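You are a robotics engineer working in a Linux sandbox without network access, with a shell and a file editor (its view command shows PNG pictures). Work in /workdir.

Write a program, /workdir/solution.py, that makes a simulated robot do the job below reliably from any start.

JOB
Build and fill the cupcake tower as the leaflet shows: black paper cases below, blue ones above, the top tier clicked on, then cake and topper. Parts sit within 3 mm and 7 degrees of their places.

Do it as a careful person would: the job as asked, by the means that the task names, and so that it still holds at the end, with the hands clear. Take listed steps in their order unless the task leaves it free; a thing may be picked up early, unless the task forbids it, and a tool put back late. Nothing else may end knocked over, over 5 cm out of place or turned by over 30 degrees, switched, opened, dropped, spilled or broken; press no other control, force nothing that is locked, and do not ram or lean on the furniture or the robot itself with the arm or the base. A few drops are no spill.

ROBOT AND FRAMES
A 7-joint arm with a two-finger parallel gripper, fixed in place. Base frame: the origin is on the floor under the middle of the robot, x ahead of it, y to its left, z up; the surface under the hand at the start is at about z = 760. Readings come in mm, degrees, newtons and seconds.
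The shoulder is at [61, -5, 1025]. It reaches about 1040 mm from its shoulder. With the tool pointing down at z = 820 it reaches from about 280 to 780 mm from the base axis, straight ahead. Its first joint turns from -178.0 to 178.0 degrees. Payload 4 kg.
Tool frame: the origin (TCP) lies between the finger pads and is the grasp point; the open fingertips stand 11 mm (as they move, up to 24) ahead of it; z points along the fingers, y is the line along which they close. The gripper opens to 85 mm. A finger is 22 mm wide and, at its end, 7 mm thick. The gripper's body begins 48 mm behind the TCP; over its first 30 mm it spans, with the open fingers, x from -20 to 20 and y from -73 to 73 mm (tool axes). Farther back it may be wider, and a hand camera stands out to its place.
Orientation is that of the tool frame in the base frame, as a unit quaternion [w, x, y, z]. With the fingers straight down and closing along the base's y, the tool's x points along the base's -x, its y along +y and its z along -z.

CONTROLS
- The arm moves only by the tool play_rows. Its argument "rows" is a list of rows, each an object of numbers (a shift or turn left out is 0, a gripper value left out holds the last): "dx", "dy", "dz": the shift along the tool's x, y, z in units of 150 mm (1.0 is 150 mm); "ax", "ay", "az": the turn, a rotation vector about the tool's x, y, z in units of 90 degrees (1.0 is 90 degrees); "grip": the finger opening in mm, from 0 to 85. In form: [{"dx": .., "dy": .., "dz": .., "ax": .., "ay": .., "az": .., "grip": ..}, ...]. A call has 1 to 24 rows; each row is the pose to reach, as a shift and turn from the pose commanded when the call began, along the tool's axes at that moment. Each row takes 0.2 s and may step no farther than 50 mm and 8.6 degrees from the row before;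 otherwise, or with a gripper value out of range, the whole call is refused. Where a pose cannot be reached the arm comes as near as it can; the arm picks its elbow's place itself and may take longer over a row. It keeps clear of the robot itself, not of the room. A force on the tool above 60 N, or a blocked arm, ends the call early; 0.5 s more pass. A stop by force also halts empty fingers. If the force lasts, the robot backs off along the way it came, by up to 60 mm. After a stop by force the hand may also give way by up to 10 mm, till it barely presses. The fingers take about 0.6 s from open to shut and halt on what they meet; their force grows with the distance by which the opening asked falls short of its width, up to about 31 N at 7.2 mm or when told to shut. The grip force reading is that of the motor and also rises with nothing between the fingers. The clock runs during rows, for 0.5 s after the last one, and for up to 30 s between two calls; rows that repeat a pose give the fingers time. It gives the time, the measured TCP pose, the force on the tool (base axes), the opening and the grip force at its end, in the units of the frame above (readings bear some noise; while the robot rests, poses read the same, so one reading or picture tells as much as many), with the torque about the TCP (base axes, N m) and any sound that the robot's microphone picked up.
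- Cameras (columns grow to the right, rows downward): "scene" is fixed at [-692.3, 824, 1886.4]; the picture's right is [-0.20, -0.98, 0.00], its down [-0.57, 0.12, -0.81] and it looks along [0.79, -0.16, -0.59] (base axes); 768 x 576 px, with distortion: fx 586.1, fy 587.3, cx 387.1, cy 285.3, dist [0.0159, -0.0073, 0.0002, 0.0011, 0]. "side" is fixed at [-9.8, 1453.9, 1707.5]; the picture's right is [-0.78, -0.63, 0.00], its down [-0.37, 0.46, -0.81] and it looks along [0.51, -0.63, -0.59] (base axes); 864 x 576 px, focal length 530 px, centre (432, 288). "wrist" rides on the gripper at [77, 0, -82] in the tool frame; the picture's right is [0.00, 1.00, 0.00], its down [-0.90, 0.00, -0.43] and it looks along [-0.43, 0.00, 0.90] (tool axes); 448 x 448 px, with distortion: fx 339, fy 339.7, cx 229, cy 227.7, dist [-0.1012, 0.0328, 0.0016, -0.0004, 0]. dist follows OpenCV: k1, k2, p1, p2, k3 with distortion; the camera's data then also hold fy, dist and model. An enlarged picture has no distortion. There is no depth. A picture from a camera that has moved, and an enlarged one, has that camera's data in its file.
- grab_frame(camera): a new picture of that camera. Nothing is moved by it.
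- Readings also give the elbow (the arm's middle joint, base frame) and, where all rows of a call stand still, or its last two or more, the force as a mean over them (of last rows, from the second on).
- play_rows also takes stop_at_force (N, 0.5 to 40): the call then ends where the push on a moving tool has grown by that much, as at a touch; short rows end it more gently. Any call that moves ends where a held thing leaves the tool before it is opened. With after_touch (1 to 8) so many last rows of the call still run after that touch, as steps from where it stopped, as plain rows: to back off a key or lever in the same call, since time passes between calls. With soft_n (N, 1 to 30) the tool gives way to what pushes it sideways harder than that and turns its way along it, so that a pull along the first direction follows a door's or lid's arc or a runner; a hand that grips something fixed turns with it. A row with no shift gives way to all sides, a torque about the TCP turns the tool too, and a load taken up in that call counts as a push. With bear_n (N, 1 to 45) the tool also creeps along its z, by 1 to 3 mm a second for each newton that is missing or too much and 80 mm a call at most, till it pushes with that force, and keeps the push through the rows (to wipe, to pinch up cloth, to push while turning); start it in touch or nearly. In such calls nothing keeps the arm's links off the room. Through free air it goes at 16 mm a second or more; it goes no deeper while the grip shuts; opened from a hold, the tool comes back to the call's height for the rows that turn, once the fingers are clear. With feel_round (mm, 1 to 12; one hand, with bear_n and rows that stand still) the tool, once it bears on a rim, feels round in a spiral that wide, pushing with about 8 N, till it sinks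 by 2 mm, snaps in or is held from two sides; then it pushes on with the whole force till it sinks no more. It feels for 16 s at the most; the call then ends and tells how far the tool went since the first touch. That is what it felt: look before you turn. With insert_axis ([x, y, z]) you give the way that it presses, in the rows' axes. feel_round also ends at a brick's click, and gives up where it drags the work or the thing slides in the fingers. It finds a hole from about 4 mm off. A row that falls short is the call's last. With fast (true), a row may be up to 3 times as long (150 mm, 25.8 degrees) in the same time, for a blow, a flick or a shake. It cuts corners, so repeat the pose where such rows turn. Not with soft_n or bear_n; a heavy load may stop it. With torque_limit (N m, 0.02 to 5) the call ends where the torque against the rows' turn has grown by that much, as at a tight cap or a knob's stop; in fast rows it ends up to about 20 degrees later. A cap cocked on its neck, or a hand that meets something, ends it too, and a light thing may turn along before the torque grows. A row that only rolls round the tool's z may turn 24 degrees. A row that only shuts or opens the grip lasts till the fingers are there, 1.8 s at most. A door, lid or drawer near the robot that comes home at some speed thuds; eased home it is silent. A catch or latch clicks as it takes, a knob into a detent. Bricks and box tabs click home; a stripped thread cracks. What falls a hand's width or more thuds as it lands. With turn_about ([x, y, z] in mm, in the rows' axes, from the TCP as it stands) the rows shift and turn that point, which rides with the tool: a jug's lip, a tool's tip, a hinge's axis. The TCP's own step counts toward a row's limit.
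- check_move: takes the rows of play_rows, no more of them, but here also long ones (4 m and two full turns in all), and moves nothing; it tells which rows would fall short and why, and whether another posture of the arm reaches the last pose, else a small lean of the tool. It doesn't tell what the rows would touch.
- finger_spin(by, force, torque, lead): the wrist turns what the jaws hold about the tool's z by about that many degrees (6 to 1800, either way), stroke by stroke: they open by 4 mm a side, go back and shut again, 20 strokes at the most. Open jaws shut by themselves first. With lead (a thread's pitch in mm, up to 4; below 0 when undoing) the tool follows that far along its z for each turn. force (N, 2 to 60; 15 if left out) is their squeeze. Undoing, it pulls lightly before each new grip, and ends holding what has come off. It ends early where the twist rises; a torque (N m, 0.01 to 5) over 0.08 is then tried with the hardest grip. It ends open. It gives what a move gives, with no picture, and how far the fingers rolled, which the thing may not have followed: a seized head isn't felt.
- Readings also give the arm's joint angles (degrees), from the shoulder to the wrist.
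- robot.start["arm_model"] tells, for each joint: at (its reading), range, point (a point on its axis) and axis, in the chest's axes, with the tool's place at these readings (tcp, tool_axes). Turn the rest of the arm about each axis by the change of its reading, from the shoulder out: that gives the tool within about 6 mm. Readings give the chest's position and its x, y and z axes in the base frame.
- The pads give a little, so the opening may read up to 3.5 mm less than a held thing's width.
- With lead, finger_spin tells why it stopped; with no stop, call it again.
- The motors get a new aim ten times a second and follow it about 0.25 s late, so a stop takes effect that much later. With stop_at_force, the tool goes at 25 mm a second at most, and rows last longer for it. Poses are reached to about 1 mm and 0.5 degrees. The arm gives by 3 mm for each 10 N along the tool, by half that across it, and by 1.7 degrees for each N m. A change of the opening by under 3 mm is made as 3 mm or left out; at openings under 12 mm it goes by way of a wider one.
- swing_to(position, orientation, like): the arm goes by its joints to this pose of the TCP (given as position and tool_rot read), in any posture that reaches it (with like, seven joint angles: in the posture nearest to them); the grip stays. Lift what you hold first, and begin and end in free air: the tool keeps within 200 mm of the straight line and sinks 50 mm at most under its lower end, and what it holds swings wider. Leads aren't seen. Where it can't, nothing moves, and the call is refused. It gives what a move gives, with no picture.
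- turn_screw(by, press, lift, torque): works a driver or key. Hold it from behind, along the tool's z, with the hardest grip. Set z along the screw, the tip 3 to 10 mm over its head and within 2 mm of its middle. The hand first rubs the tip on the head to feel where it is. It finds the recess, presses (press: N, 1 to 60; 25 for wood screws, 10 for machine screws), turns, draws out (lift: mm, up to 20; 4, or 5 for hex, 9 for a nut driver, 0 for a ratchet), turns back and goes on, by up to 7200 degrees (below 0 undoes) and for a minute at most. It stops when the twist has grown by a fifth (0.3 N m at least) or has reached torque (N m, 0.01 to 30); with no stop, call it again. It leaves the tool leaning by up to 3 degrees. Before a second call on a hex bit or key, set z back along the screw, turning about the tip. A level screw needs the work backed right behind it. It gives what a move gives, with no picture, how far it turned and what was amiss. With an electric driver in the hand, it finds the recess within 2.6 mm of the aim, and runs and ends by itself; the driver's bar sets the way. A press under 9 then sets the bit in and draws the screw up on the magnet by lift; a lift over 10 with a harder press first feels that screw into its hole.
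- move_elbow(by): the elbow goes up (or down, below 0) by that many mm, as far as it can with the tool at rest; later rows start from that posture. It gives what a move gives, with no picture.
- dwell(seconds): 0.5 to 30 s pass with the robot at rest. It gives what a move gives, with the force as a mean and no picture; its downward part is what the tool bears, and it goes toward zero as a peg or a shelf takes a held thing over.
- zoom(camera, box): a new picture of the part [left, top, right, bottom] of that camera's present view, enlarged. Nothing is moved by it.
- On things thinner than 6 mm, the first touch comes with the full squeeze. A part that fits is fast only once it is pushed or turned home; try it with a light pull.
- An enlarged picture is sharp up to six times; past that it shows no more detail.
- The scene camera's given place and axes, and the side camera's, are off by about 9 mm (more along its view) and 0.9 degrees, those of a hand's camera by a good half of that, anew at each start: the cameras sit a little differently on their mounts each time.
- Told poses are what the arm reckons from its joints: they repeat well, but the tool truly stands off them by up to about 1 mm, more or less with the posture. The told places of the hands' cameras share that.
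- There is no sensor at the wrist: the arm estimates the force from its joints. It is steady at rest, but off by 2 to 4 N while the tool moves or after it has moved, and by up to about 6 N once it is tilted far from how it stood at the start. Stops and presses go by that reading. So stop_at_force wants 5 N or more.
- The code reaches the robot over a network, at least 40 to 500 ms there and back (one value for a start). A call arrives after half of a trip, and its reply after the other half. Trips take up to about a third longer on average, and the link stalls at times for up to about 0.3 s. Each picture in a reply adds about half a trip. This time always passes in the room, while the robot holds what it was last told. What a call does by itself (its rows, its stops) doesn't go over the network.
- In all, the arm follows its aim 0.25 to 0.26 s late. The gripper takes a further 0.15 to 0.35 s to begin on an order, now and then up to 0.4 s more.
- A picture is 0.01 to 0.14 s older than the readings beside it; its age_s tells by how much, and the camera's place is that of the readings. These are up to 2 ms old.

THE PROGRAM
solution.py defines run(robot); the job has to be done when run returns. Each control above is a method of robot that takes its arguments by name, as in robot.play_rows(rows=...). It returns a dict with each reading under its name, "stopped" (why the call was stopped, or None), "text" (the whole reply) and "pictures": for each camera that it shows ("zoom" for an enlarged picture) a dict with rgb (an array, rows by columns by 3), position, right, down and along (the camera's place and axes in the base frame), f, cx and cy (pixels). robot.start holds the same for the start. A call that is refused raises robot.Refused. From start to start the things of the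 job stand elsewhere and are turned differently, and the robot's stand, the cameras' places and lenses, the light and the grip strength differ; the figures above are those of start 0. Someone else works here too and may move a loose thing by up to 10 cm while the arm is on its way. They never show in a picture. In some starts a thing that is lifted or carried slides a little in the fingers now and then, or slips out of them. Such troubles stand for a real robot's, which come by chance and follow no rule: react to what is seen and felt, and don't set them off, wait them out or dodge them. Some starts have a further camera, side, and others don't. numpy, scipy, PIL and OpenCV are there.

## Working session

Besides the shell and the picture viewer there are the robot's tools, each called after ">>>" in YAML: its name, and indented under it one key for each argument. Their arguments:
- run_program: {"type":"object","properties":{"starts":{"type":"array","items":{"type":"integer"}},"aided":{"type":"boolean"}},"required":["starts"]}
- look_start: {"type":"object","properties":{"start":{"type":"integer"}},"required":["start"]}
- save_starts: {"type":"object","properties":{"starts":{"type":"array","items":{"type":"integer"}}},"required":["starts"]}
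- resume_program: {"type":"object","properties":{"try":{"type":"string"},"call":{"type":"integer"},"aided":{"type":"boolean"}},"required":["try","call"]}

Start 0 reads:
clock: 0.0
position: [482.8, 249.2, 1040.5]
tool_rot: [0.0, 0.0, 1.0, 0.0]
ft_force: [0.0, 0.0, 0.0]
ft_torque: [0.0, 0.0, 0.0]
opening: 85.1
grip_force: 0.0
joint angles: [15.5, 27.7, -24.8, 73.8, 11.4, 80.9, 140.4]
elbow: [248.0, 46.0, 1398.8]
chest position: [-0.1, 0.1, 1024.6]
chest axes: [[1.0, 0.0004, 0.0], [-0.0004, 1.0, 0.0], [0.0, 0.0, 1.0]]
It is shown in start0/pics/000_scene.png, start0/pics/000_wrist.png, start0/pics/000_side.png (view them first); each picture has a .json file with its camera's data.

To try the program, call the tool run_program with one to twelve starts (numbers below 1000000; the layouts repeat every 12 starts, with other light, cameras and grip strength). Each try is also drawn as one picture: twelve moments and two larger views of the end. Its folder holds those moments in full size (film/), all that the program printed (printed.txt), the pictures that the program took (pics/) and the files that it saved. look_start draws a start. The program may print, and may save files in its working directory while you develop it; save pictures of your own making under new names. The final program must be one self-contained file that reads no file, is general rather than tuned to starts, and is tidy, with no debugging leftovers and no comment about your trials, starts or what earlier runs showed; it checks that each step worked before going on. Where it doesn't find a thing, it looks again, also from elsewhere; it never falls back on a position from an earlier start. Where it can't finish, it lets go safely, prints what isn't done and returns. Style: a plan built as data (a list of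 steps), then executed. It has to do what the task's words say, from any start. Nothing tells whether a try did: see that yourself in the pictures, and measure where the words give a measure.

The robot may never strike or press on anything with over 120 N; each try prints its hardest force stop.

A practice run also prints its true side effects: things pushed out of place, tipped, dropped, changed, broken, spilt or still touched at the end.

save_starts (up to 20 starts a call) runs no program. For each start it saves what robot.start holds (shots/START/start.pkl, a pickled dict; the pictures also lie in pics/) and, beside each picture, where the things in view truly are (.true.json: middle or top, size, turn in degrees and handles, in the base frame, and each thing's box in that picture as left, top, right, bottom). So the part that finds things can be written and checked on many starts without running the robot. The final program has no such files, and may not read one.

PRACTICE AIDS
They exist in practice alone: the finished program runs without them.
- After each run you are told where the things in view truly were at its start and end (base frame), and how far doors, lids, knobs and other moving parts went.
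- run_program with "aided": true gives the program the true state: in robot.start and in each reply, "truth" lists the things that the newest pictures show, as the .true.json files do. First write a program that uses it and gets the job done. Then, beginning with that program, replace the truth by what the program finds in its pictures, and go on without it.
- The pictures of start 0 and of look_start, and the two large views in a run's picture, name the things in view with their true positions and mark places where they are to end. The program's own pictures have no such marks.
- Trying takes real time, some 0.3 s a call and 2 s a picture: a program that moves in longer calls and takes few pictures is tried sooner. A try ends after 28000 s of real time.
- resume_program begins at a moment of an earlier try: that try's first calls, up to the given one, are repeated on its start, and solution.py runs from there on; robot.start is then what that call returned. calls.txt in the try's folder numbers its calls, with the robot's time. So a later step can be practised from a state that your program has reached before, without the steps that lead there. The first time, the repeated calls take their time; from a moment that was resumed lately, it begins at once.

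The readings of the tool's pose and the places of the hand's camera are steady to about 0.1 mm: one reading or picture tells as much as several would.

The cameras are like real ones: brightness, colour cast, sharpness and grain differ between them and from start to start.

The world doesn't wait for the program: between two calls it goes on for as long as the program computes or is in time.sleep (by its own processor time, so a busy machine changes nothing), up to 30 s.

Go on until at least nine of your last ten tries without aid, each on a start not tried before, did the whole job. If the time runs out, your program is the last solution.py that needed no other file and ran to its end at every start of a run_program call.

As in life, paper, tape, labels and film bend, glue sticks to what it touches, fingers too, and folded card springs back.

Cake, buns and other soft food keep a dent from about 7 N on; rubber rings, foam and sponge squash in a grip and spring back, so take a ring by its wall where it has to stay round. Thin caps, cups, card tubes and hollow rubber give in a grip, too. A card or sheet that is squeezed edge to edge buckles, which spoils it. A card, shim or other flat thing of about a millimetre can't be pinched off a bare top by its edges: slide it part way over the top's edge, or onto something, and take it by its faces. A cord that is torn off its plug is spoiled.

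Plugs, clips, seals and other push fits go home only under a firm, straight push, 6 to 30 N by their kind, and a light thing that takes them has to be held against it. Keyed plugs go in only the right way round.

```bash
cd /workdir; ls -laR . | head -50; cat start0/pics/*.json; nproc; free -g; python3 -c "import cv2, scipy, numpy; print(cv2.__version__, scipy.__version__, numpy.__version__)"
```

```text
.:
total 16
drwxr-xr-x  4 agent agent 4096 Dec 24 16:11 .
drwxr-xr-x 22 root  root  4096 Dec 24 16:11 ..
drwxr-xr-x  2 agent agent 4096 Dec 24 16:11 pics
drwxr-xr-x  3 agent agent 4096 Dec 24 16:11 start0

./pics:
total 8
drwxr-xr-x 2 agent agent 4096 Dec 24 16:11 .
drwxr-xr-x 4 agent agent 4096 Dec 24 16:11 ..

./start0:
total 12
drwxr-xr-x 3 agent agent 4096 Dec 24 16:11 .
drwxr-xr-x 4 agent agent 4096 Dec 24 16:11 ..
drwxr-xr-x 2 agent agent 4096 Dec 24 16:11 pics

./start0/pics:
total 2024
drwxr-xr-x 2 agent agent   4096 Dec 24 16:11 .
drwxr-xr-x 3 agent agent   4096 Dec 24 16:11 ..
-rw-r--r-- 1 agent agent    275 Jan  1  1970 000_scene.json
-rw-r--r-- 1 agent agent 838466 Jan  1  1970 000_scene.png
-rw-r--r-- 1 agent agent    195 Jan  1  1970 000_side.json
-rw-r--r-- 1 agent agent 915986 Jan  1  1970 000_side.png
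-rw-r--r-- 1 agent agent    270 Jan  1  1970 000_wrist.json
-rw-r--r-- 1 agent agent 294588 Jan  1  1970 000_wrist.png
{"position": [-692.3, 824.0, 1886.4], "right": [-0.2011, -0.9796, 0.0], "down": [-0.5736, 0.1177, -0.8107], "along": [0.7941, -0.163, -0.5855], "f": 586.1, "cx": 387.1, "cy": 285.3, "fy": 587.3, "dist": [0.0159, -0.0073, 0.0002, 0.0011, 0], "model": "radial", "age_s": 0.057}{"position": [-9.8, 1453.9, 1707.5], "right": [-0.7793, -0.6267, 0.0], "down": [-0.37, 0.4601, -0.8071], "along": [0.5058, -0.6289, -0.5904], "f": 530.2, "cx": 432.0, "cy": 288.0, "age_s": 0.057}{"position": [405.9, 249.0, 1122.2], "right": [-0.0011, 1.0, 0.0008], "down": [0.903, 0.0007, 0.4296], "along": [0.4296, 0.0013, -0.903], "f": 339.0, "cx": 229.0, "cy": 227.7, "fy": 339.7, "dist": [-0.1012, 0.0328, 0.0016, -0.0004, 0], "model": "radial", "age_s": 0.038}2
               total        used        free      shared  buff/cache   available
Mem:               3           0           3           0           0           3
Swap:              0           0           0
4.12.0 1.16.1 2.3.5
```

View /workdir/start0/pics/000_scene.png

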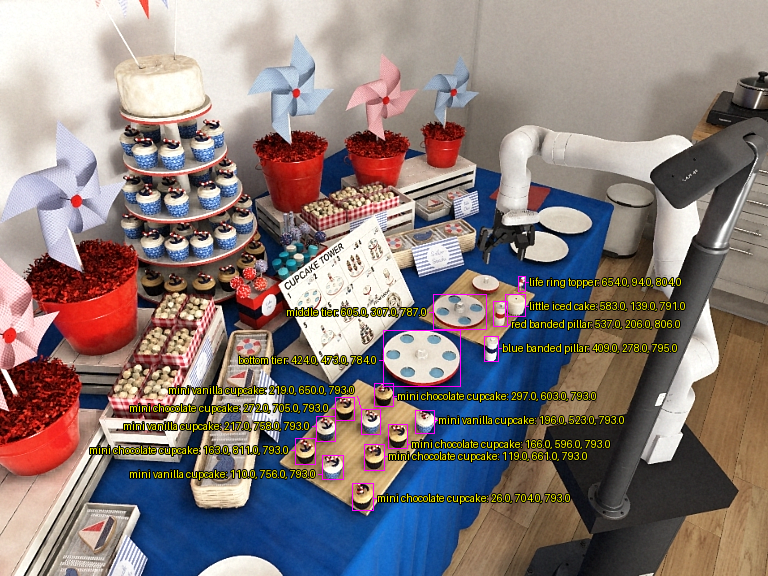

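View /workdir/start0/pics/000_wrist.png

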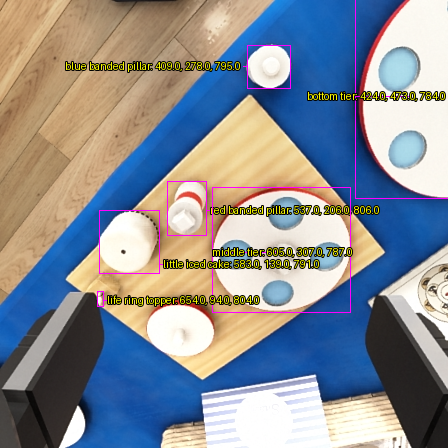

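View /workdir/start0/pics/000_side.png

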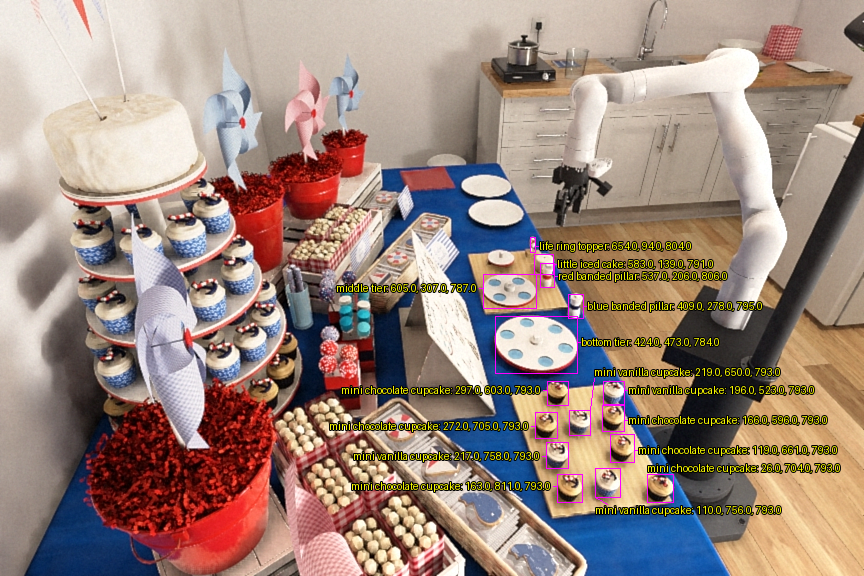

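>>> save_starts:
  starts: [0,1,2,3,4,5,6,7,8,9,10,11]

```text
shots/0: start.pkl, pics/000_scene.true.json, pics/000_wrist.true.json, pics/000_side.true.json
shots/1: start.pkl, pics/000_scene.true.json, pics/000_wrist.true.json, pics/000_side.true.json
shots/2: start.pkl, pics/000_scene.true.json, pics/000_wrist.true.json, pics/000_side.true.json
shots/3: start.pkl, pics/000_scene.true.json, pics/000_wrist.true.json, pics/000_side.true.json
shots/4: start.pkl, pics/000_scene.true.json, pics/000_wrist.true.json, pics/000_side.true.json
shots/5: start.pkl, pics/000_scene.true.json, pics/000_wrist.true.json, pics/000_side.true.json
shots/6: start.pkl, pics/000_scene.true.json, pics/000_wrist.true.json, pics/000_side.true.json
shots/7: start.pkl, pics/000_scene.true.json, pics/000_wrist.true.json, pics/000_side.true.json
shots/8: start.pkl, pics/000_scene.true.json, pics/000_wrist.true.json, pics/000_side.true.json
shots/9: start.pkl, pics/000_scene.true.json, pics/000_wrist.true.json, pics/000_side.true.json
shots/10: start.pkl, pics/000_scene.true.json, pics/000_wrist.true.json, pics/000_side.true.json
shots/11: start.pkl, pics/000_scene.true.json, pics/000_wrist.true.json, pics/000_side.true.json
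```

```bash
cd /workdir; ls shots/0 shots/0/pics; cat shots/0/pics/000_scene.true.json; echo; python3 -c "
import pickle
s=pickle.load(open('shots/0/start.pkl','rb'))
for k,v in s.items():
    if k=='pictures':
        for c,p in v.items(): print(c,{a:(b if a!='rgb' else b.shape) for a,b in p.items()})
    else: print(k,repr(v))
"
```

```text
shots/0:
pics
start.pkl

shots/0/pics:
000_scene.json
000_scene.png
000_scene.true.json
000_side.json
000_side.png
000_side.true.json
000_wrist.json
000_wrist.png
000_wrist.true.json
{"time_s": 0.0, "things": [{"name": "bottom tier", "centre": [424.0, 473.0, 784.0], "size": [208.0, 208.0, 48.0], "yaw": -43.0, "tilt": 0, "foot_top_z": [760.0, 808.0], "box": [383, 330, 460, 386]}, {"name": "mini chocolate cupcake", "centre": [163.0, 811.0, 793.0], "size": [45.0, 45.0, 48.0], "yaw": -79.0, "tilt": 0, "foot_top_z": [769.0, 817.0], "box": [295, 438, 315, 464]}, {"name": "mini chocolate cupcake", "centre": [272.0, 705.0, 793.0], "size": [45.0, 45.0, 48.0], "yaw": -42.0, "tilt": 0, "foot_top_z": [769.0, 817.0], "box": [335, 397, 354, 420]}, {"name": "mini chocolate cupcake", "centre": [119.0, 661.0, 793.0], "size": [45.0, 45.0, 48.0], "yaw": -17.0, "tilt": 0, "foot_top_z": [769.0, 817.0], "box": [364, 444, 384, 470]}, {"name": "mini chocolate cupcake", "centre": [297.0, 603.0, 793.0], "size": [45.0, 45.0, 48.0], "yaw": 36.0, "tilt": 0, "foot_top_z": [769.0, 817.0], "box": [374, 383, 393, 406]}, {"name": "mini chocolate cupcake", "centre": [26.0, 704.0, 793.0], "size": [45.0, 45.0, 48.0], "yaw": 47.0, "tilt": 0, "foot_top_z": [769.0, 817.0], "box": [352, 483, 373, 510]}, {"name": "mini chocolate cupcake", "centre": [166.0, 596.0, 793.0], "size": [45.0, 45.0, 48.0], "yaw": -34.0, "tilt": 0, "foot_top_z": [769.0, 817.0], "box": [388, 424, 407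, 448]}, {"name": "mini vanilla cupcake", "centre": [217.0, 758.0, 793.0], "size": [45.0, 45.0, 48.0], "yaw": -67.0, "tilt": 0, "foot_top_z": [769.0, 817.0], "box": [316, 416, 335, 441]}, {"name": "mini vanilla cupcake", "centre": [110.0, 756.0, 793.0], "size": [45.0, 45.0, 48.0], "yaw": -30.0, "tilt": 0, "foot_top_z": [769.0, 817.0], "box": [322, 455, 343, 479]}, {"name": "mini vanilla cupcake", "centre": [219.0, 650.0, 793.0], "size": [45.0, 45.0, 48.0], "yaw": -63.0, "tilt": 0, "foot_top_z": [769.0, 817.0], "box": [361, 409, 380, 434]}, {"name": "mini vanilla cupcake", "centre": [196.0, 523.0, 793.0], "size": [45.0, 45.0, 48.0], "yaw": 65.0, "tilt": 0, "foot_top_z": [769.0, 817.0], "box": [415, 410, 434, 433]}, {"name": "red banded pillar", "centre": [537.0, 206.0, 806.0], "size": [32.0, 32.0, 74.0], "yaw": 37.0, "tilt": 0, "foot_top_z": [769.0, 843.0], "box": [493, 301, 507, 326]}, {"name": "blue banded pillar", "centre": [409.0, 278.0, 795.0], "size": [32.0, 32.0, 71.0], "yaw": 32.0, "tilt": 0, "foot_top_z": [760.0, 831.0], "box": [484, 336, 498, 361]}, {"name": "middle tier", "centre": [605.0, 307.0, 787.0], "size": [156.0, 156.0, 36.0], "yaw": -46.0, "tilt": 0, "foot_top_z": [769.0, 805.0], "box": [433, 294, 486, 329]}, {"name": "little iced cake", "centre": [583.0, 139.0, 791.0], "size": [55.0, 55.0, 44.0], "yaw": 9.0, "tilt": 0, "foot_top_z": [769.0, 813.0], "box": [505, 294, 525, 316]}, {"name": "life ring topper", "centre": [654.0, 94.0, 804.0], "size": [36.0, 8.0, 68.0], "yaw": -46.0, "tilt": 3, "foot_top_z": [770.0, 838.0], "box": [518, 276, 525, 291]}]}
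stopped None
text 'clock: 0.0\nposition: [482.8, 249.2, 1040.5]\ntool_rot: [0.0, 0.0, 1.0, 0.0]\nft_force: [0.0, 0.0, 0.0]\nft_torque: [0.0, 0.0, 0.0]\nopening: 85.1\ngrip_force: 0.0\njoint angles: [15.5, 27.7, -24.8, 73.8, 11.4, 80.9, 140.4]\nelbow: [248.0, 46.0, 1398.8]\nchest position: [-0.1, 0.1, 1024.6]\nchest axes: [[1.0, 0.0004, 0.0], [-0.0004, 1.0, 0.0], [0.0, 0.0, 1.0]]'
clock 0.0
position [482.8, 249.2, 1040.5]
tool_rot [0.0, 0.0, 1.0, 0.0]
ft_force [0.0, 0.0, 0.0]
ft_torque [0.0, 0.0, 0.0]
opening 85.1
grip_force 0.0
joint angles [15.5, 27.7, -24.8, 73.8, 11.4, 80.9, 140.4]
elbow [248.0, 46.0, 1398.8]
chest position [-0.1, 0.1, 1024.6]
chest axes [[1.0, 0.0004, 0.0], [-0.0004, 1.0, 0.0], [0.0, 0.0, 1.0]]
scene {'position': array([-692.3,  824. , 1886.4]), 'right': array([-0.2011, -0.9796,  0.    ]), 'down': array([-0.5736,  0.1177, -0.8107]), 'along': array([ 0.7941, -0.163 , -0.5855]), 'f': 586.1, 'cx': 387.1, 'cy': 285.3, 'fy': 587.3, 'dist': array([ 0.0159, -0.0073,  0.0002,  0.0011,  0.    ]), 'model': 'radial', 'age_s': 0.057, 'rgb': (576, 768, 3)}
wrist {'position': array([ 405.9,  249. , 1122.2]), 'right': array([-1.1e-03,  1.0e+00,  8.0e-04]), 'down': array([9.030e-01, 7.000e-04, 4.296e-01]), 'along': array([ 0.4296,  0.0013, -0.903 ]), 'f': 339.0, 'cx': 229.0, 'cy': 227.7, 'fy': 339.7, 'dist': array([-0.1012,  0.0328,  0.0016, -0.0004,  0.    ]), 'model': 'radial', 'age_s': 0.038, 'rgb': (448, 448, 3)}
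side {'position': array([  -9.8, 1453.9, 1707.5]), 'right': array([-0.7793, -0.6267,  0.    ]), 'down': array([-0.37  ,  0.4601, -0.8071]), 'along': array([ 0.5058, -0.6289, -0.5904]), 'f': 530.2, 'cx': 432.0, 'cy': 288.0, 'age_s': 0.057, 'rgb': (576, 864, 3)}
arm_model {'at': [15.53, 27.71, -24.78, 73.8, 11.37, 80.87, 140.44], 'range': [[-175.0, 175.0], [-126.0, 126.0], [-175.0, 175.0], [2.0, 145.0], [-175.0, 175.0], [-117.0, 117.0], [-175.0, 175.0]], 'point': [[60.0, 0.0, -128.4], [61.4, -5.2, 0.0], [157.4, 14.9, 186.3], [247.8, 46.0, 373.8], [402.6, 182.1, 342.0], [483.1, 248.9, 325.2], [483.0, 249.1, 157.8]], 'axis': [[0.0, 0.0, 1.0], [-0.2677, 0.9635, 0.0], [-0.448, -0.1245, -0.8853], [-0.6006, 0.7754, 0.1949], [-0.7609, -0.6292, 0.1584], [-0.6372, 0.7707, 0.0002], [-0.0001, -0.0003, 1.0]], 'slides': [False, False, False, False, False, False, False], 'tcp': [483.0, 249.1, 15.7], 'tool_axes': [[-1.0, -0.0004, -0.0001], [-0.0004, 1.0, 0.0003], [0.0001, 0.0003, -1.0]]}
```

```bash
cd /workdir; python3 -c "
import json,pickle,numpy as np
for i in range(12):
    s=pickle.load(open(f'shots/{i}/start.pkl','rb'))
    print('==',i,s['position'],s['tool_rot'],s['joint angles'],s['chest position'],s['chest axes'][0],list(s['pictures']), s['arm_model']['point'][:2])
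    for c,p in s['pictures'].items(): print('  ',c,p['position'],p['along'],p['f'],p['rgb'].shape)
    T={}
    for c in s['pictures']:
        for t in json.load(open(f'shots/{i}/pics/000_{c}.true.json'))['things']:
            T[(t['name'],tuple(t['centre']))]=t
    for k,t in sorted(T.items()):
        if 'cupcake' in k[0] and i>2: continue
        print('    ',t['name'],t['centre'],t['size'],t['yaw'],t['tilt'],t['foot_top_z'])
    print('   n cup',sum('choc' in k[0] for k in T),sum('vanil' in k[0] for k in T))
"
```

```text
== 0 [482.8, 249.2, 1040.5] [0.0, 0.0, 1.0, 0.0] [15.5, 27.7, -24.8, 73.8, 11.4, 80.9, 140.4] [-0.1, 0.1, 1024.6] [1.0, 0.0004, 0.0] ['scene', 'wrist', 'side'] [[60.0, 0.0, -128.4], [61.4, -5.2, 0.0]]
   scene [-692.3  824.  1886.4] [ 0.7941 -0.163  -0.5855] 586.1 (576, 768, 3)
   wrist [ 405.9  249.  1122.2] [ 0.4296  0.0013 -0.903 ] 339.0 (448, 448, 3)
   side [  -9.8 1453.9 1707.5] [ 0.5058 -0.6289 -0.5904] 530.2 (576, 864, 3)
     blue banded pillar [409.0, 278.0, 795.0] [32.0, 32.0, 71.0] 32.0 0 [760.0, 831.0]
     bottom tier [424.0, 473.0, 784.0] [208.0, 208.0, 48.0] -43.0 0 [760.0, 808.0]
     life ring topper [654.0, 94.0, 804.0] [36.0, 8.0, 68.0] -46.0 3 [770.0, 838.0]
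     little iced cake [583.0, 139.0, 791.0] [55.0, 55.0, 44.0] 9.0 0 [769.0, 813.0]
     middle tier [605.0, 307.0, 787.0] [156.0, 156.0, 36.0] -46.0 0 [769.0, 805.0]
     mini chocolate cupcake [26.0, 704.0, 793.0] [45.0, 45.0, 48.0] 47.0 0 [769.0, 817.0]
     mini chocolate cupcake [119.0, 661.0, 793.0] [45.0, 45.0, 48.0] -17.0 0 [769.0, 817.0]
     mini chocolate cupcake [163.0, 811.0, 793.0] [45.0, 45.0, 48.0] -79.0 0 [769.0, 817.0]
     mini chocolate cupcake [166.0, 596.0, 793.0] [45.0, 45.0, 48.0] -34.0 0 [769.0, 817.0]
     mini chocolate cupcake [272.0, 705.0, 793.0] [45.0, 45.0, 48.0] -42.0 0 [769.0, 817.0]
     mini chocolate cupcake [297.0, 603.0, 793.0] [45.0, 45.0, 48.0] 36.0 0 [769.0, 817.0]
     mini vanilla cupcake [110.0, 756.0, 793.0] [45.0, 45.0, 48.0] -30.0 0 [769.0, 817.0]
     mini vanilla cupcake [196.0, 523.0, 793.0] [45.0, 45.0, 48.0] 65.0 0 [769.0, 817.0]
     mini vanilla cupcake [217.0, 758.0, 793.0] [45.0, 45.0, 48.0] -67.0 0 [769.0, 817.0]
     mini vanilla cupcake [219.0, 650.0, 793.0] [45.0, 45.0, 48.0] -63.0 0 [769.0, 817.0]
     red banded pillar [537.0, 206.0, 806.0] [32.0, 32.0, 74.0] 37.0 0 [769.0, 843.0]
   n cup 6 4
== 1 [332.1, 318.5, 1050.5] [0.001, -0.001, 1.0, 0.001] [49.3, 15.5, -0.1, 87.5, 0.0, 77.0, 130.7] [-0.0, 0.0, 1024.9] [1.0, 0.0004, 0.0] ['scene', 'wrist', 'side'] [[60.0, 0.0, -128.4], [64.1, -3.5, 0.0]]
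   scene [ 448.  1576.8 1823.7] [ 0.2285 -0.6927 -0.6841] 460.8 (576, 768, 3)
   wrist [ 255.   318.3 1131.8] [ 0.431   0.003  -0.9023] 339.0 (448, 448, 3)
   side [-533.   702.6 1326.3] [ 0.9293 -0.161  -0.3323] 516.8 (576, 864, 3)
     blue banded pillar [525.0, 205.0, 804.0] [32.0, 32.0, 71.0] -43.0 0 [769.0, 840.0]
     bottom tier [438.0, 496.0, 784.0] [208.0, 208.0, 48.0] -46.0 0 [760.0, 808.0]
     life ring topper [655.0, 100.0, 804.0] [36.0, 8.0, 68.0] -43.0 3 [770.0, 838.0]
     little iced cake [570.0, 129.0, 791.0] [55.0, 55.0, 44.0] 106.0 0 [769.0, 813.0]
     middle tier [595.0, 310.0, 787.0] [156.0, 156.0, 36.0] -43.0 0 [769.0, 805.0]
     mini chocolate cupcake [52.0, 690.0, 793.0] [45.0, 45.0, 48.0] 85.0 0 [769.0, 817.0]
     mini chocolate cupcake [113.0, 616.0, 793.0] [45.0, 45.0, 48.0] 156.0 0 [769.0, 817.0]
     mini chocolate cupcake [164.0, 703.0, 793.0] [45.0, 45.0, 48.0] -81.0 0 [769.0, 817.0]
     mini chocolate cupcake [262.0, 588.0, 793.0] [45.0, 45.0, 48.0] -44.0 0 [769.0, 817.0]
     mini chocolate cupcake [271.0, 695.0, 793.0] [45.0, 45.0, 48.0] -48.0 0 [769.0, 817.0]
     mini chocolate cupcake [314.0, 622.0, 793.0] [45.0, 45.0, 48.0] -50.0 0 [769.0, 817.0]
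     mini vanilla cupcake [136.0, 819.0, 793.0] [45.0, 45.0, 48.0] -89.0 0 [769.0, 817.0]
     mini vanilla cupcake [208.0, 501.0, 793.0] [45.0, 45.0, 48.0] 170.0 0 [769.0, 817.0]
     mini vanilla cupcake [213.0, 645.0, 793.0] [45.0, 45.0, 48.0] -69.0 0 [769.0, 817.0]
     mini vanilla cupcake [222.0, 753.0, 793.0] [45.0, 45.0, 48.0] -73.0 0 [769.0, 817.0]
     red banded pillar [456.0, 244.0, 806.0] [32.0, 32.0, 74.0] 88.0 0 [769.0, 843.0]
   n cup 6 4
== 2 [540.7, -3.1, 1017.2] [0.0, 0.0, 1.0, 0.0] [-38.2, 47.4, -81.1, 78.4, 46.7, 91.4, 142.7] [-0.0, 0.1, 1024.8] [1.0, 0.0, 0.0] ['scene', 'wrist', 'side'] [[60.0, 0.0, -128.4], [56.7, -4.2, 0.0]]
   scene [ -58.3 1577.6 2038.8] [ 0.4451 -0.5798 -0.6825] 615.1 (576, 768, 3)
   wrist [ 463.3   -3.  1098.8] [ 0.4314  0.0011 -0.9021] 339.0 (448, 448, 3)
   side [-438.   715.8 1486.3] [ 0.8582 -0.1994 -0.4729] 472.7 (576, 864, 3)
     blue banded pillar [605.0, 122.0, 804.0] [32.0, 32.0, 71.0] -48.0 0 [769.0, 840.0]
     bottom tier [492.0, 411.0, 784.0] [208.0, 208.0, 48.0] -43.0 0 [760.0, 808.0]
     life ring topper [724.0, 5.0, 804.0] [36.0, 8.0, 68.0] -48.0 3 [770.0, 838.0]
     little iced cake [695.0, 77.0, 791.0] [55.0, 55.0, 44.0] -48.0 0 [769.0, 813.0]
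     middle tier [685.0, 220.0, 787.0] [156.0, 156.0, 36.0] -48.0 0 [769.0, 805.0]
     mini chocolate cupcake [76.0, 629.0, 793.0] [45.0, 45.0, 48.0] 81.0 0 [769.0, 817.0]
     mini chocolate cupcake [177.0, 581.0, 793.0] [45.0, 45.0, 48.0] -140.0 0 [769.0, 817.0]
     mini chocolate cupcake [228.0, 535.0, 793.0] [45.0, 45.0, 48.0] -35.0 0 [769.0, 817.0]
     mini chocolate cupcake [228.0, 642.0, 793.0] [45.0, 45.0, 48.0] -76.0 0 [769.0, 817.0]
     mini chocolate cupcake [329.0, 623.0, 793.0] [45.0, 45.0, 48.0] 144.0 0 [769.0, 817.0]
     mini chocolate cupcake [369.0, 539.0, 793.0] [45.0, 45.0, 48.0] 13.0 0 [769.0, 817.0]
     mini vanilla cupcake [124.0, 701.0, 793.0] [45.0, 45.0, 48.0] -157.0 0 [769.0, 817.0]
     mini vanilla cupcake [146.0, 788.0, 781.0] [45.0, 45.0, 48.0] 88.0 81 [751.0, 810.0]
     mini vanilla cupcake [281.0, 696.0, 793.0] [45.0, 45.0, 48.0] -68.0 0 [769.0, 817.0]
     mini vanilla cupcake [323.0, 470.0, 793.0] [45.0, 45.0, 48.0] -29.0 0 [769.0, 817.0]
     red banded pillar [541.0, 192.0, 806.0] [32.0, 32.0, 74.0] 51.0 0 [769.0, 843.0]
   n cup 6 4
== 3 [44.2, 373.8, 1115.6] [0.0, 0.0, 1.0, 0.0] [91.1, 8.2, -1.4, 84.7, 0.2, 87.0, 87.5] [-0.0, -0.1, 1024.7] [1.0, 0.0004, 0.0] ['scene', 'wrist', 'side'] [[60.0, 0.0, -128.4], [65.4, 0.1, 0.0]]
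   scene [ 571.7 1367.9 2046.3] [ 0.0647 -0.6017 -0.7961] 484.7 (576, 768, 3)
   wrist [ -32.5  373.5 1197.3] [ 4.289e-01 -2.000e-04 -9.033e-01] 339.0 (448, 448, 3)
   side [  928.9 -1141.3  1455.7] [-0.2293  0.9443 -0.2359] 791.3 (576, 864, 3)
     blue banded pillar [448.0, 222.0, 804.0] [32.0, 32.0, 71.0] -45.0 0 [769.0, 840.0]
     bottom tier [366.0, 477.0, 784.0] [208.0, 208.0, 48.0] -44.0 0 [760.0, 808.0]
     life ring topper [573.0, 111.0, 804.0] [36.0, 8.0, 68.0] -45.0 3 [770.0, 838.0]
     little iced cake [475.0, 132.0, 788.0] [55.0, 55.0, 44.0] 95.0 13 [757.0, 818.0]
     middle tier [521.0, 323.0, 787.0] [156.0, 156.0, 36.0] -45.0 0 [769.0, 805.0]
     red banded pillar [406.0, 250.0, 806.0] [32.0, 32.0, 74.0] 46.0 0 [769.0, 843.0]
   n cup 6 4
== 4 [311.2, 298.6, 1095.3] [0.0, 0.0, 1.0, 0.0] [48.6, 10.7, -1.3, 85.5, 0.2, 83.8, 130.1] [0.1, 0.2, 1024.9] [1.0, 0.0004, 0.0] ['scene', 'wrist', 'side'] [[60.0, 0.0, -128.4], [64.0, -3.6, 0.0]]
   scene [-885.6  835.7 2221.1] [ 0.7542 -0.1514 -0.6389] 705.4 (576, 768, 3)
   wrist [ 234.7  298.5 1177. ] [ 4.307e-01  9.000e-04 -9.025e-01] 339.0 (448, 448, 3)
   side [-162.3 1101.4 1783.4] [ 0.6104 -0.3909 -0.6889] 471.0 (576, 864, 3)
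     blue banded pillar [542.0, 194.0, 804.0] [32.0, 32.0, 71.0] -36.0 0 [769.0, 840.0]
     bottom tier [463.0, 449.0, 784.0] [208.0, 208.0, 48.0] -46.0 0 [760.0, 808.0]
     life ring topper [691.0, 59.0, 804.0] [36.0, 8.0, 68.0] -43.0 3 [769.0, 839.0]
     little iced cake [608.0, 87.0, 791.0] [55.0, 55.0, 44.0] -23.0 0 [769.0, 813.0]
     middle tier [631.0, 269.0, 787.0] [156.0, 156.0, 36.0] -43.0 0 [769.0, 805.0]
     red banded pillar [486.0, 231.0, 806.0] [32.0, 32.0, 74.0] -179.0 0 [769.0, 843.0]
   n cup 6 4
== 5 [191.8, 399.7, 1088.7] [0.0, 0.0, 1.0, 0.0] [71.2, 14.9, -0.5, 81.2, 0.1, 83.9, 108.3] [-0.2, 0.1, 1024.9] [1.0, 0.0, 0.0] ['scene', 'wrist', 'side'] [[60.0, 0.0, -128.4], [65.1, -1.7, 0.0]]
   scene [-1459.5   976.   2331.6] [ 0.8166 -0.1728 -0.5507] 769.6 (576, 768, 3)
   wrist [ 114.6  400.  1170.3] [ 4.311e-01  1.000e-04 -9.023e-01] 339.0 (448, 448, 3)
   side [ 828.3 -322.2 1737.7] [-0.2283  0.7399 -0.6327] 471.9 (576, 864, 3)
     blue banded pillar [628.0, 172.0, 804.0] [32.0, 32.0, 71.0] -100.0 0 [769.0, 840.0]
     bottom tier [388.0, 460.0, 784.0] [208.0, 208.0, 48.0] -51.0 0 [760.0, 808.0]
     life ring topper [605.0, 67.0, 804.0] [36.0, 8.0, 68.0] -45.0 3 [770.0, 838.0]
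     little iced cake [412.0, 227.0, 791.0] [55.0, 55.0, 44.0] 49.0 0 [769.0, 813.0]
     middle tier [554.0, 279.0, 787.0] [156.0, 156.0, 36.0] -45.0 0 [769.0, 805.0]
     red banded pillar [493.0, 157.0, 806.0] [32.0, 32.0, 74.0] 129.0 0 [769.0, 843.0]
   n cup 6 4
== 6 [75.9, 453.0, 1058.7] [0.0, 0.0, 1.0, 0.0] [89.7, 19.8, 2.7, 79.7, -0.9, 80.5, 93.0] [0.1, -0.0, 1024.7] [1.0, 0.0, 0.0] ['scene', 'wrist', 'side'] [[60.0, 0.0, -128.4], [65.4, 0.0, 0.0]]
   scene [-979.   807.4 2276.5] [ 0.7498 -0.1284 -0.6491] 735.1 (576, 768, 3)
   wrist [-1.1000e+00  4.5350e+02  1.1404e+03] [ 0.4315  0.0015 -0.9021] 339.0 (448, 448, 3)
   side [1352.6  227.8 1819.7] [-0.6098  0.4056 -0.6809] 503.2 (576, 864, 3)
     blue banded pillar [430.0, 200.0, 804.0] [32.0, 32.0, 71.0] 106.0 0 [769.0, 840.0]
     bottom tier [347.0, 477.0, 784.0] [208.0, 208.0, 48.0] -122.0 0 [760.0, 808.0]
     life ring topper [563.0, 94.0, 804.0] [36.0, 8.0, 68.0] -46.0 3 [770.0, 838.0]
     little iced cake [487.0, 161.0, 791.0] [55.0, 55.0, 44.0] -136.0 0 [769.0, 813.0]
     middle tier [516.0, 307.0, 787.0] [156.0, 156.0, 36.0] -46.0 0 [769.0, 805.0]
     red banded pillar [395.0, 253.0, 806.0] [32.0, 32.0, 74.0] -46.0 0 [769.0, 843.0]
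   n cup 6 4
== 7 [456.0, 135.7, 1035.8] [0.0, 0.001, 1.0, 0.0] [-16.8, 23.8, -52.3, 88.3, 19.1, 77.4, 142.6] [-0.1, 0.2, 1024.8] [1.0, 0.0, 0.0] ['scene', 'wrist', 'side'] [[60.0, 0.0, -128.4], [58.4, -5.1, 0.0]]
   scene [1245.1 -816.4 1948.8] [-0.2602  0.6335 -0.7287] 499.2 (576, 768, 3)
   wrist [ 379.5  136.2 1117.3] [ 0.4303 -0.0011 -0.9027] 339.0 (448, 448, 3)
   side [  81.2  946.7 1427.2] [ 0.468  -0.786  -0.4039] 516.5 (576, 864, 3)
     blue banded pillar [413.0, -256.0, 804.0] [32.0, 32.0, 71.0] 61.0 0 [769.0, 840.0]
     bottom tier [525.0, 10.0, 784.0] [208.0, 208.0, 48.0] -92.0 0 [760.0, 808.0]
     life ring topper [415.0, -405.0, 804.0] [36.0, 8.0, 68.0] -93.0 3 [770.0, 838.0]
     little iced cake [445.0, -333.0, 791.0] [55.0, 55.0, 44.0] -93.0 0 [769.0, 813.0]
     middle tier [537.0, -225.0, 787.0] [156.0, 156.0, 36.0] -93.0 0 [769.0, 805.0]
     red banded pillar [426.0, -185.0, 806.0] [32.0, 32.0, 74.0] 127.0 0 [769.0, 843.0]
   n cup 6 4
== 8 [473.5, 266.8, 1059.2] [0.0, 0.0, 1.0, 0.0] [22.1, 26.5, -17.8, 70.9, 7.9, 83.7, 141.0] [-0.0, -0.0, 1024.8] [1.0, 0.0004, 0.0] ['scene', 'wrist', 'side'] [[60.0, 0.0, -128.4], [62.0, -5.0, 0.0]]
   scene [1069.5   78.6 2066.4] [-0.2513  0.4418 -0.8612] 469.6 (576, 768, 3)
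   wrist [ 396.7  266.5 1140.6] [ 4.301e-01  6.000e-04 -9.028e-01] 339.0 (448, 448, 3)
   side [-443.2  794.  1398.9] [ 0.8831 -0.2242 -0.4122] 477.0 (576, 864, 3)
     blue banded pillar [757.0, 61.0, 776.0] [32.0, 32.0, 71.0] -134.0 90 [756.0, 796.0]
     bottom tier [444.0, 476.0, 784.0] [208.0, 208.0, 48.0] -47.0 0 [760.0, 808.0]
     life ring topper [650.0, 83.0, 804.0] [36.0, 8.0, 68.0] -45.0 3 [769.0, 839.0]
     little iced cake [648.0, 155.0, 791.0] [55.0, 55.0, 44.0] 134.0 0 [769.0, 813.0]
     middle tier [599.0, 295.0, 787.0] [156.0, 156.0, 36.0] -45.0 0 [769.0, 805.0]
     red banded pillar [566.0, 144.0, 806.0] [32.0, 32.0, 74.0] -87.0 0 [769.0, 843.0]
   n cup 6 4
== 9 [478.1, 257.5, 1030.6] [0.0, -0.001, 1.0, -0.001] [17.2, 27.9, -23.8, 75.1, 11.1, 79.2, 139.5] [0.1, -0.1, 1024.8] [1.0, 0.0004, 0.0] ['scene', 'wrist', 'side'] [[60.0, 0.0, -128.4], [61.6, -5.1, 0.0]]
   scene [1580.6   94.4 2182.1] [-0.5658  0.3295 -0.7559] 618.3 (576, 768, 3)
   wrist [ 401.   257.9 1112. ] [ 4.309e-01 -5.000e-04 -9.024e-01] 339.0 (448, 448, 3)
   side [-500.7  662.4 1489.2] [ 0.8642 -0.1641 -0.4757] 469.6 (576, 864, 3)
     blue banded pillar [533.0, 130.0, 804.0] [32.0, 32.0, 71.0] -42.0 0 [769.0, 840.0]
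     bottom tier [446.0, 415.0, 784.0] [208.0, 208.0, 48.0] -45.0 0 [760.0, 808.0]
     life ring topper [663.0, 26.0, 804.0] [36.0, 8.0, 68.0] -42.0 3 [770.0, 838.0]
     little iced cake [595.0, 64.0, 791.0] [55.0, 55.0, 44.0] 172.0 0 [769.0, 813.0]
     middle tier [601.0, 235.0, 787.0] [156.0, 156.0, 36.0] -42.0 0 [769.0, 805.0]
     red banded pillar [460.0, 162.0, 806.0] [32.0, 32.0, 74.0] 102.0 0 [769.0, 843.0]
   n cup 6 4
== 10 [497.8, -9.4, 1030.9] [0.0, -0.001, 1.0, 0.0] [-41.4, 33.1, -67.5, 85.1, 30.6, 82.1, 153.2] [-0.0, 0.1, 1024.7] [1.0, 0.0004, 0.0] ['scene', 'wrist', 'side'] [[60.0, 0.0, -128.4], [56.4, -4.0, 0.0]]
   scene [ 324.4 1374.3 1937.7] [ 0.3297 -0.535  -0.7779] 463.5 (576, 768, 3)
   wrist [ 421.    -9.5 1112.6] [ 0.4297  0.0012 -0.9031] 339.0 (448, 448, 3)
   side [-435.   830.9 1480.7] [ 0.8331 -0.2716 -0.4819] 457.3 (576, 864, 3)
     blue banded pillar [593.0, 115.0, 804.0] [32.0, 32.0, 71.0] 135.0 0 [769.0, 840.0]
     bottom tier [507.0, 418.0, 784.0] [208.0, 208.0, 48.0] -49.0 0 [760.0, 808.0]
     life ring topper [714.0, 41.0, 804.0] [36.0, 8.0, 68.0] -45.0 3 [770.0, 838.0]
     little iced cake [655.0, 78.0, 791.0] [55.0, 55.0, 44.0] -147.0 0 [769.0, 813.0]
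     middle tier [662.0, 253.0, 787.0] [156.0, 156.0, 36.0] -45.0 0 [769.0, 805.0]
     red banded pillar [543.0, 197.0, 806.0] [32.0, 32.0, 74.0] -45.0 0 [769.0, 843.0]
   n cup 6 4
== 11 [469.3, 275.7, 1011.9] [0.001, -0.001, 1.0, 0.001] [24.1, 27.7, -15.7, 77.7, 7.5, 75.5, 140.1] [0.2, -0.1, 1024.8] [1.0, 0.0004, 0.0] ['scene', 'wrist', 'side'] [[60.0, 0.0, -128.4], [62.2, -4.9, 0.0]]
   scene [  759.4 -1097.6  2030. ] [-0.0698  0.8494 -0.5231] 769.6 (576, 768, 3)
   wrist [ 392.   275.5 1093.1] [ 0.4323  0.001  -0.9017] 339.0 (448, 448, 3)
   side [ -73.1 1272.8 1668.2] [ 0.6145 -0.5433 -0.5721] 550.3 (576, 864, 3)
     blue banded pillar [577.0, 120.0, 804.0] [32.0, 32.0, 71.0] 175.0 0 [769.0, 840.0]
     bottom tier [492.0, 429.0, 784.0] [208.0, 208.0, 48.0] -43.0 0 [760.0, 808.0]
     life ring topper [712.0, 45.0, 804.0] [36.0, 8.0, 68.0] -43.0 3 [770.0, 838.0]
     little iced cake [676.0, 114.0, 791.0] [55.0, 55.0, 44.0] -43.0 0 [769.0, 813.0]
     middle tier [652.0, 255.0, 787.0] [156.0, 156.0, 36.0] -43.0 0 [769.0, 805.0]
     red banded pillar [461.0, 260.0, 776.0] [32.0, 32.0, 74.0] -132.0 90 [754.0, 799.0]
   n cup 6 4
```

```bash
cd /workdir; mkdir -p v; python3 -c "
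import cv2,numpy as np
for cam,w in (('scene',640),('wrist',448)):
    ims=[cv2.imread(f'shots/{i}/pics/000_{cam}.png') for i in range(12)]
    ims=[cv2.resize(m,(w,int(w*ims[0].shape[0]/ims[0].shape[1]))) for m in ims]
    for i,m in enumerate(ims): cv2.putText(m,str(i),(10,30),0,1,(0,255,0),2)
    n=3 if cam=='scene' else 4
    cv2.imwrite(f'v/all_{cam}.png',np.vstack([np.hstack(ims[r*n:r*n+n]) for r in range(12//n)]))
"
```

```text
(no output)
```

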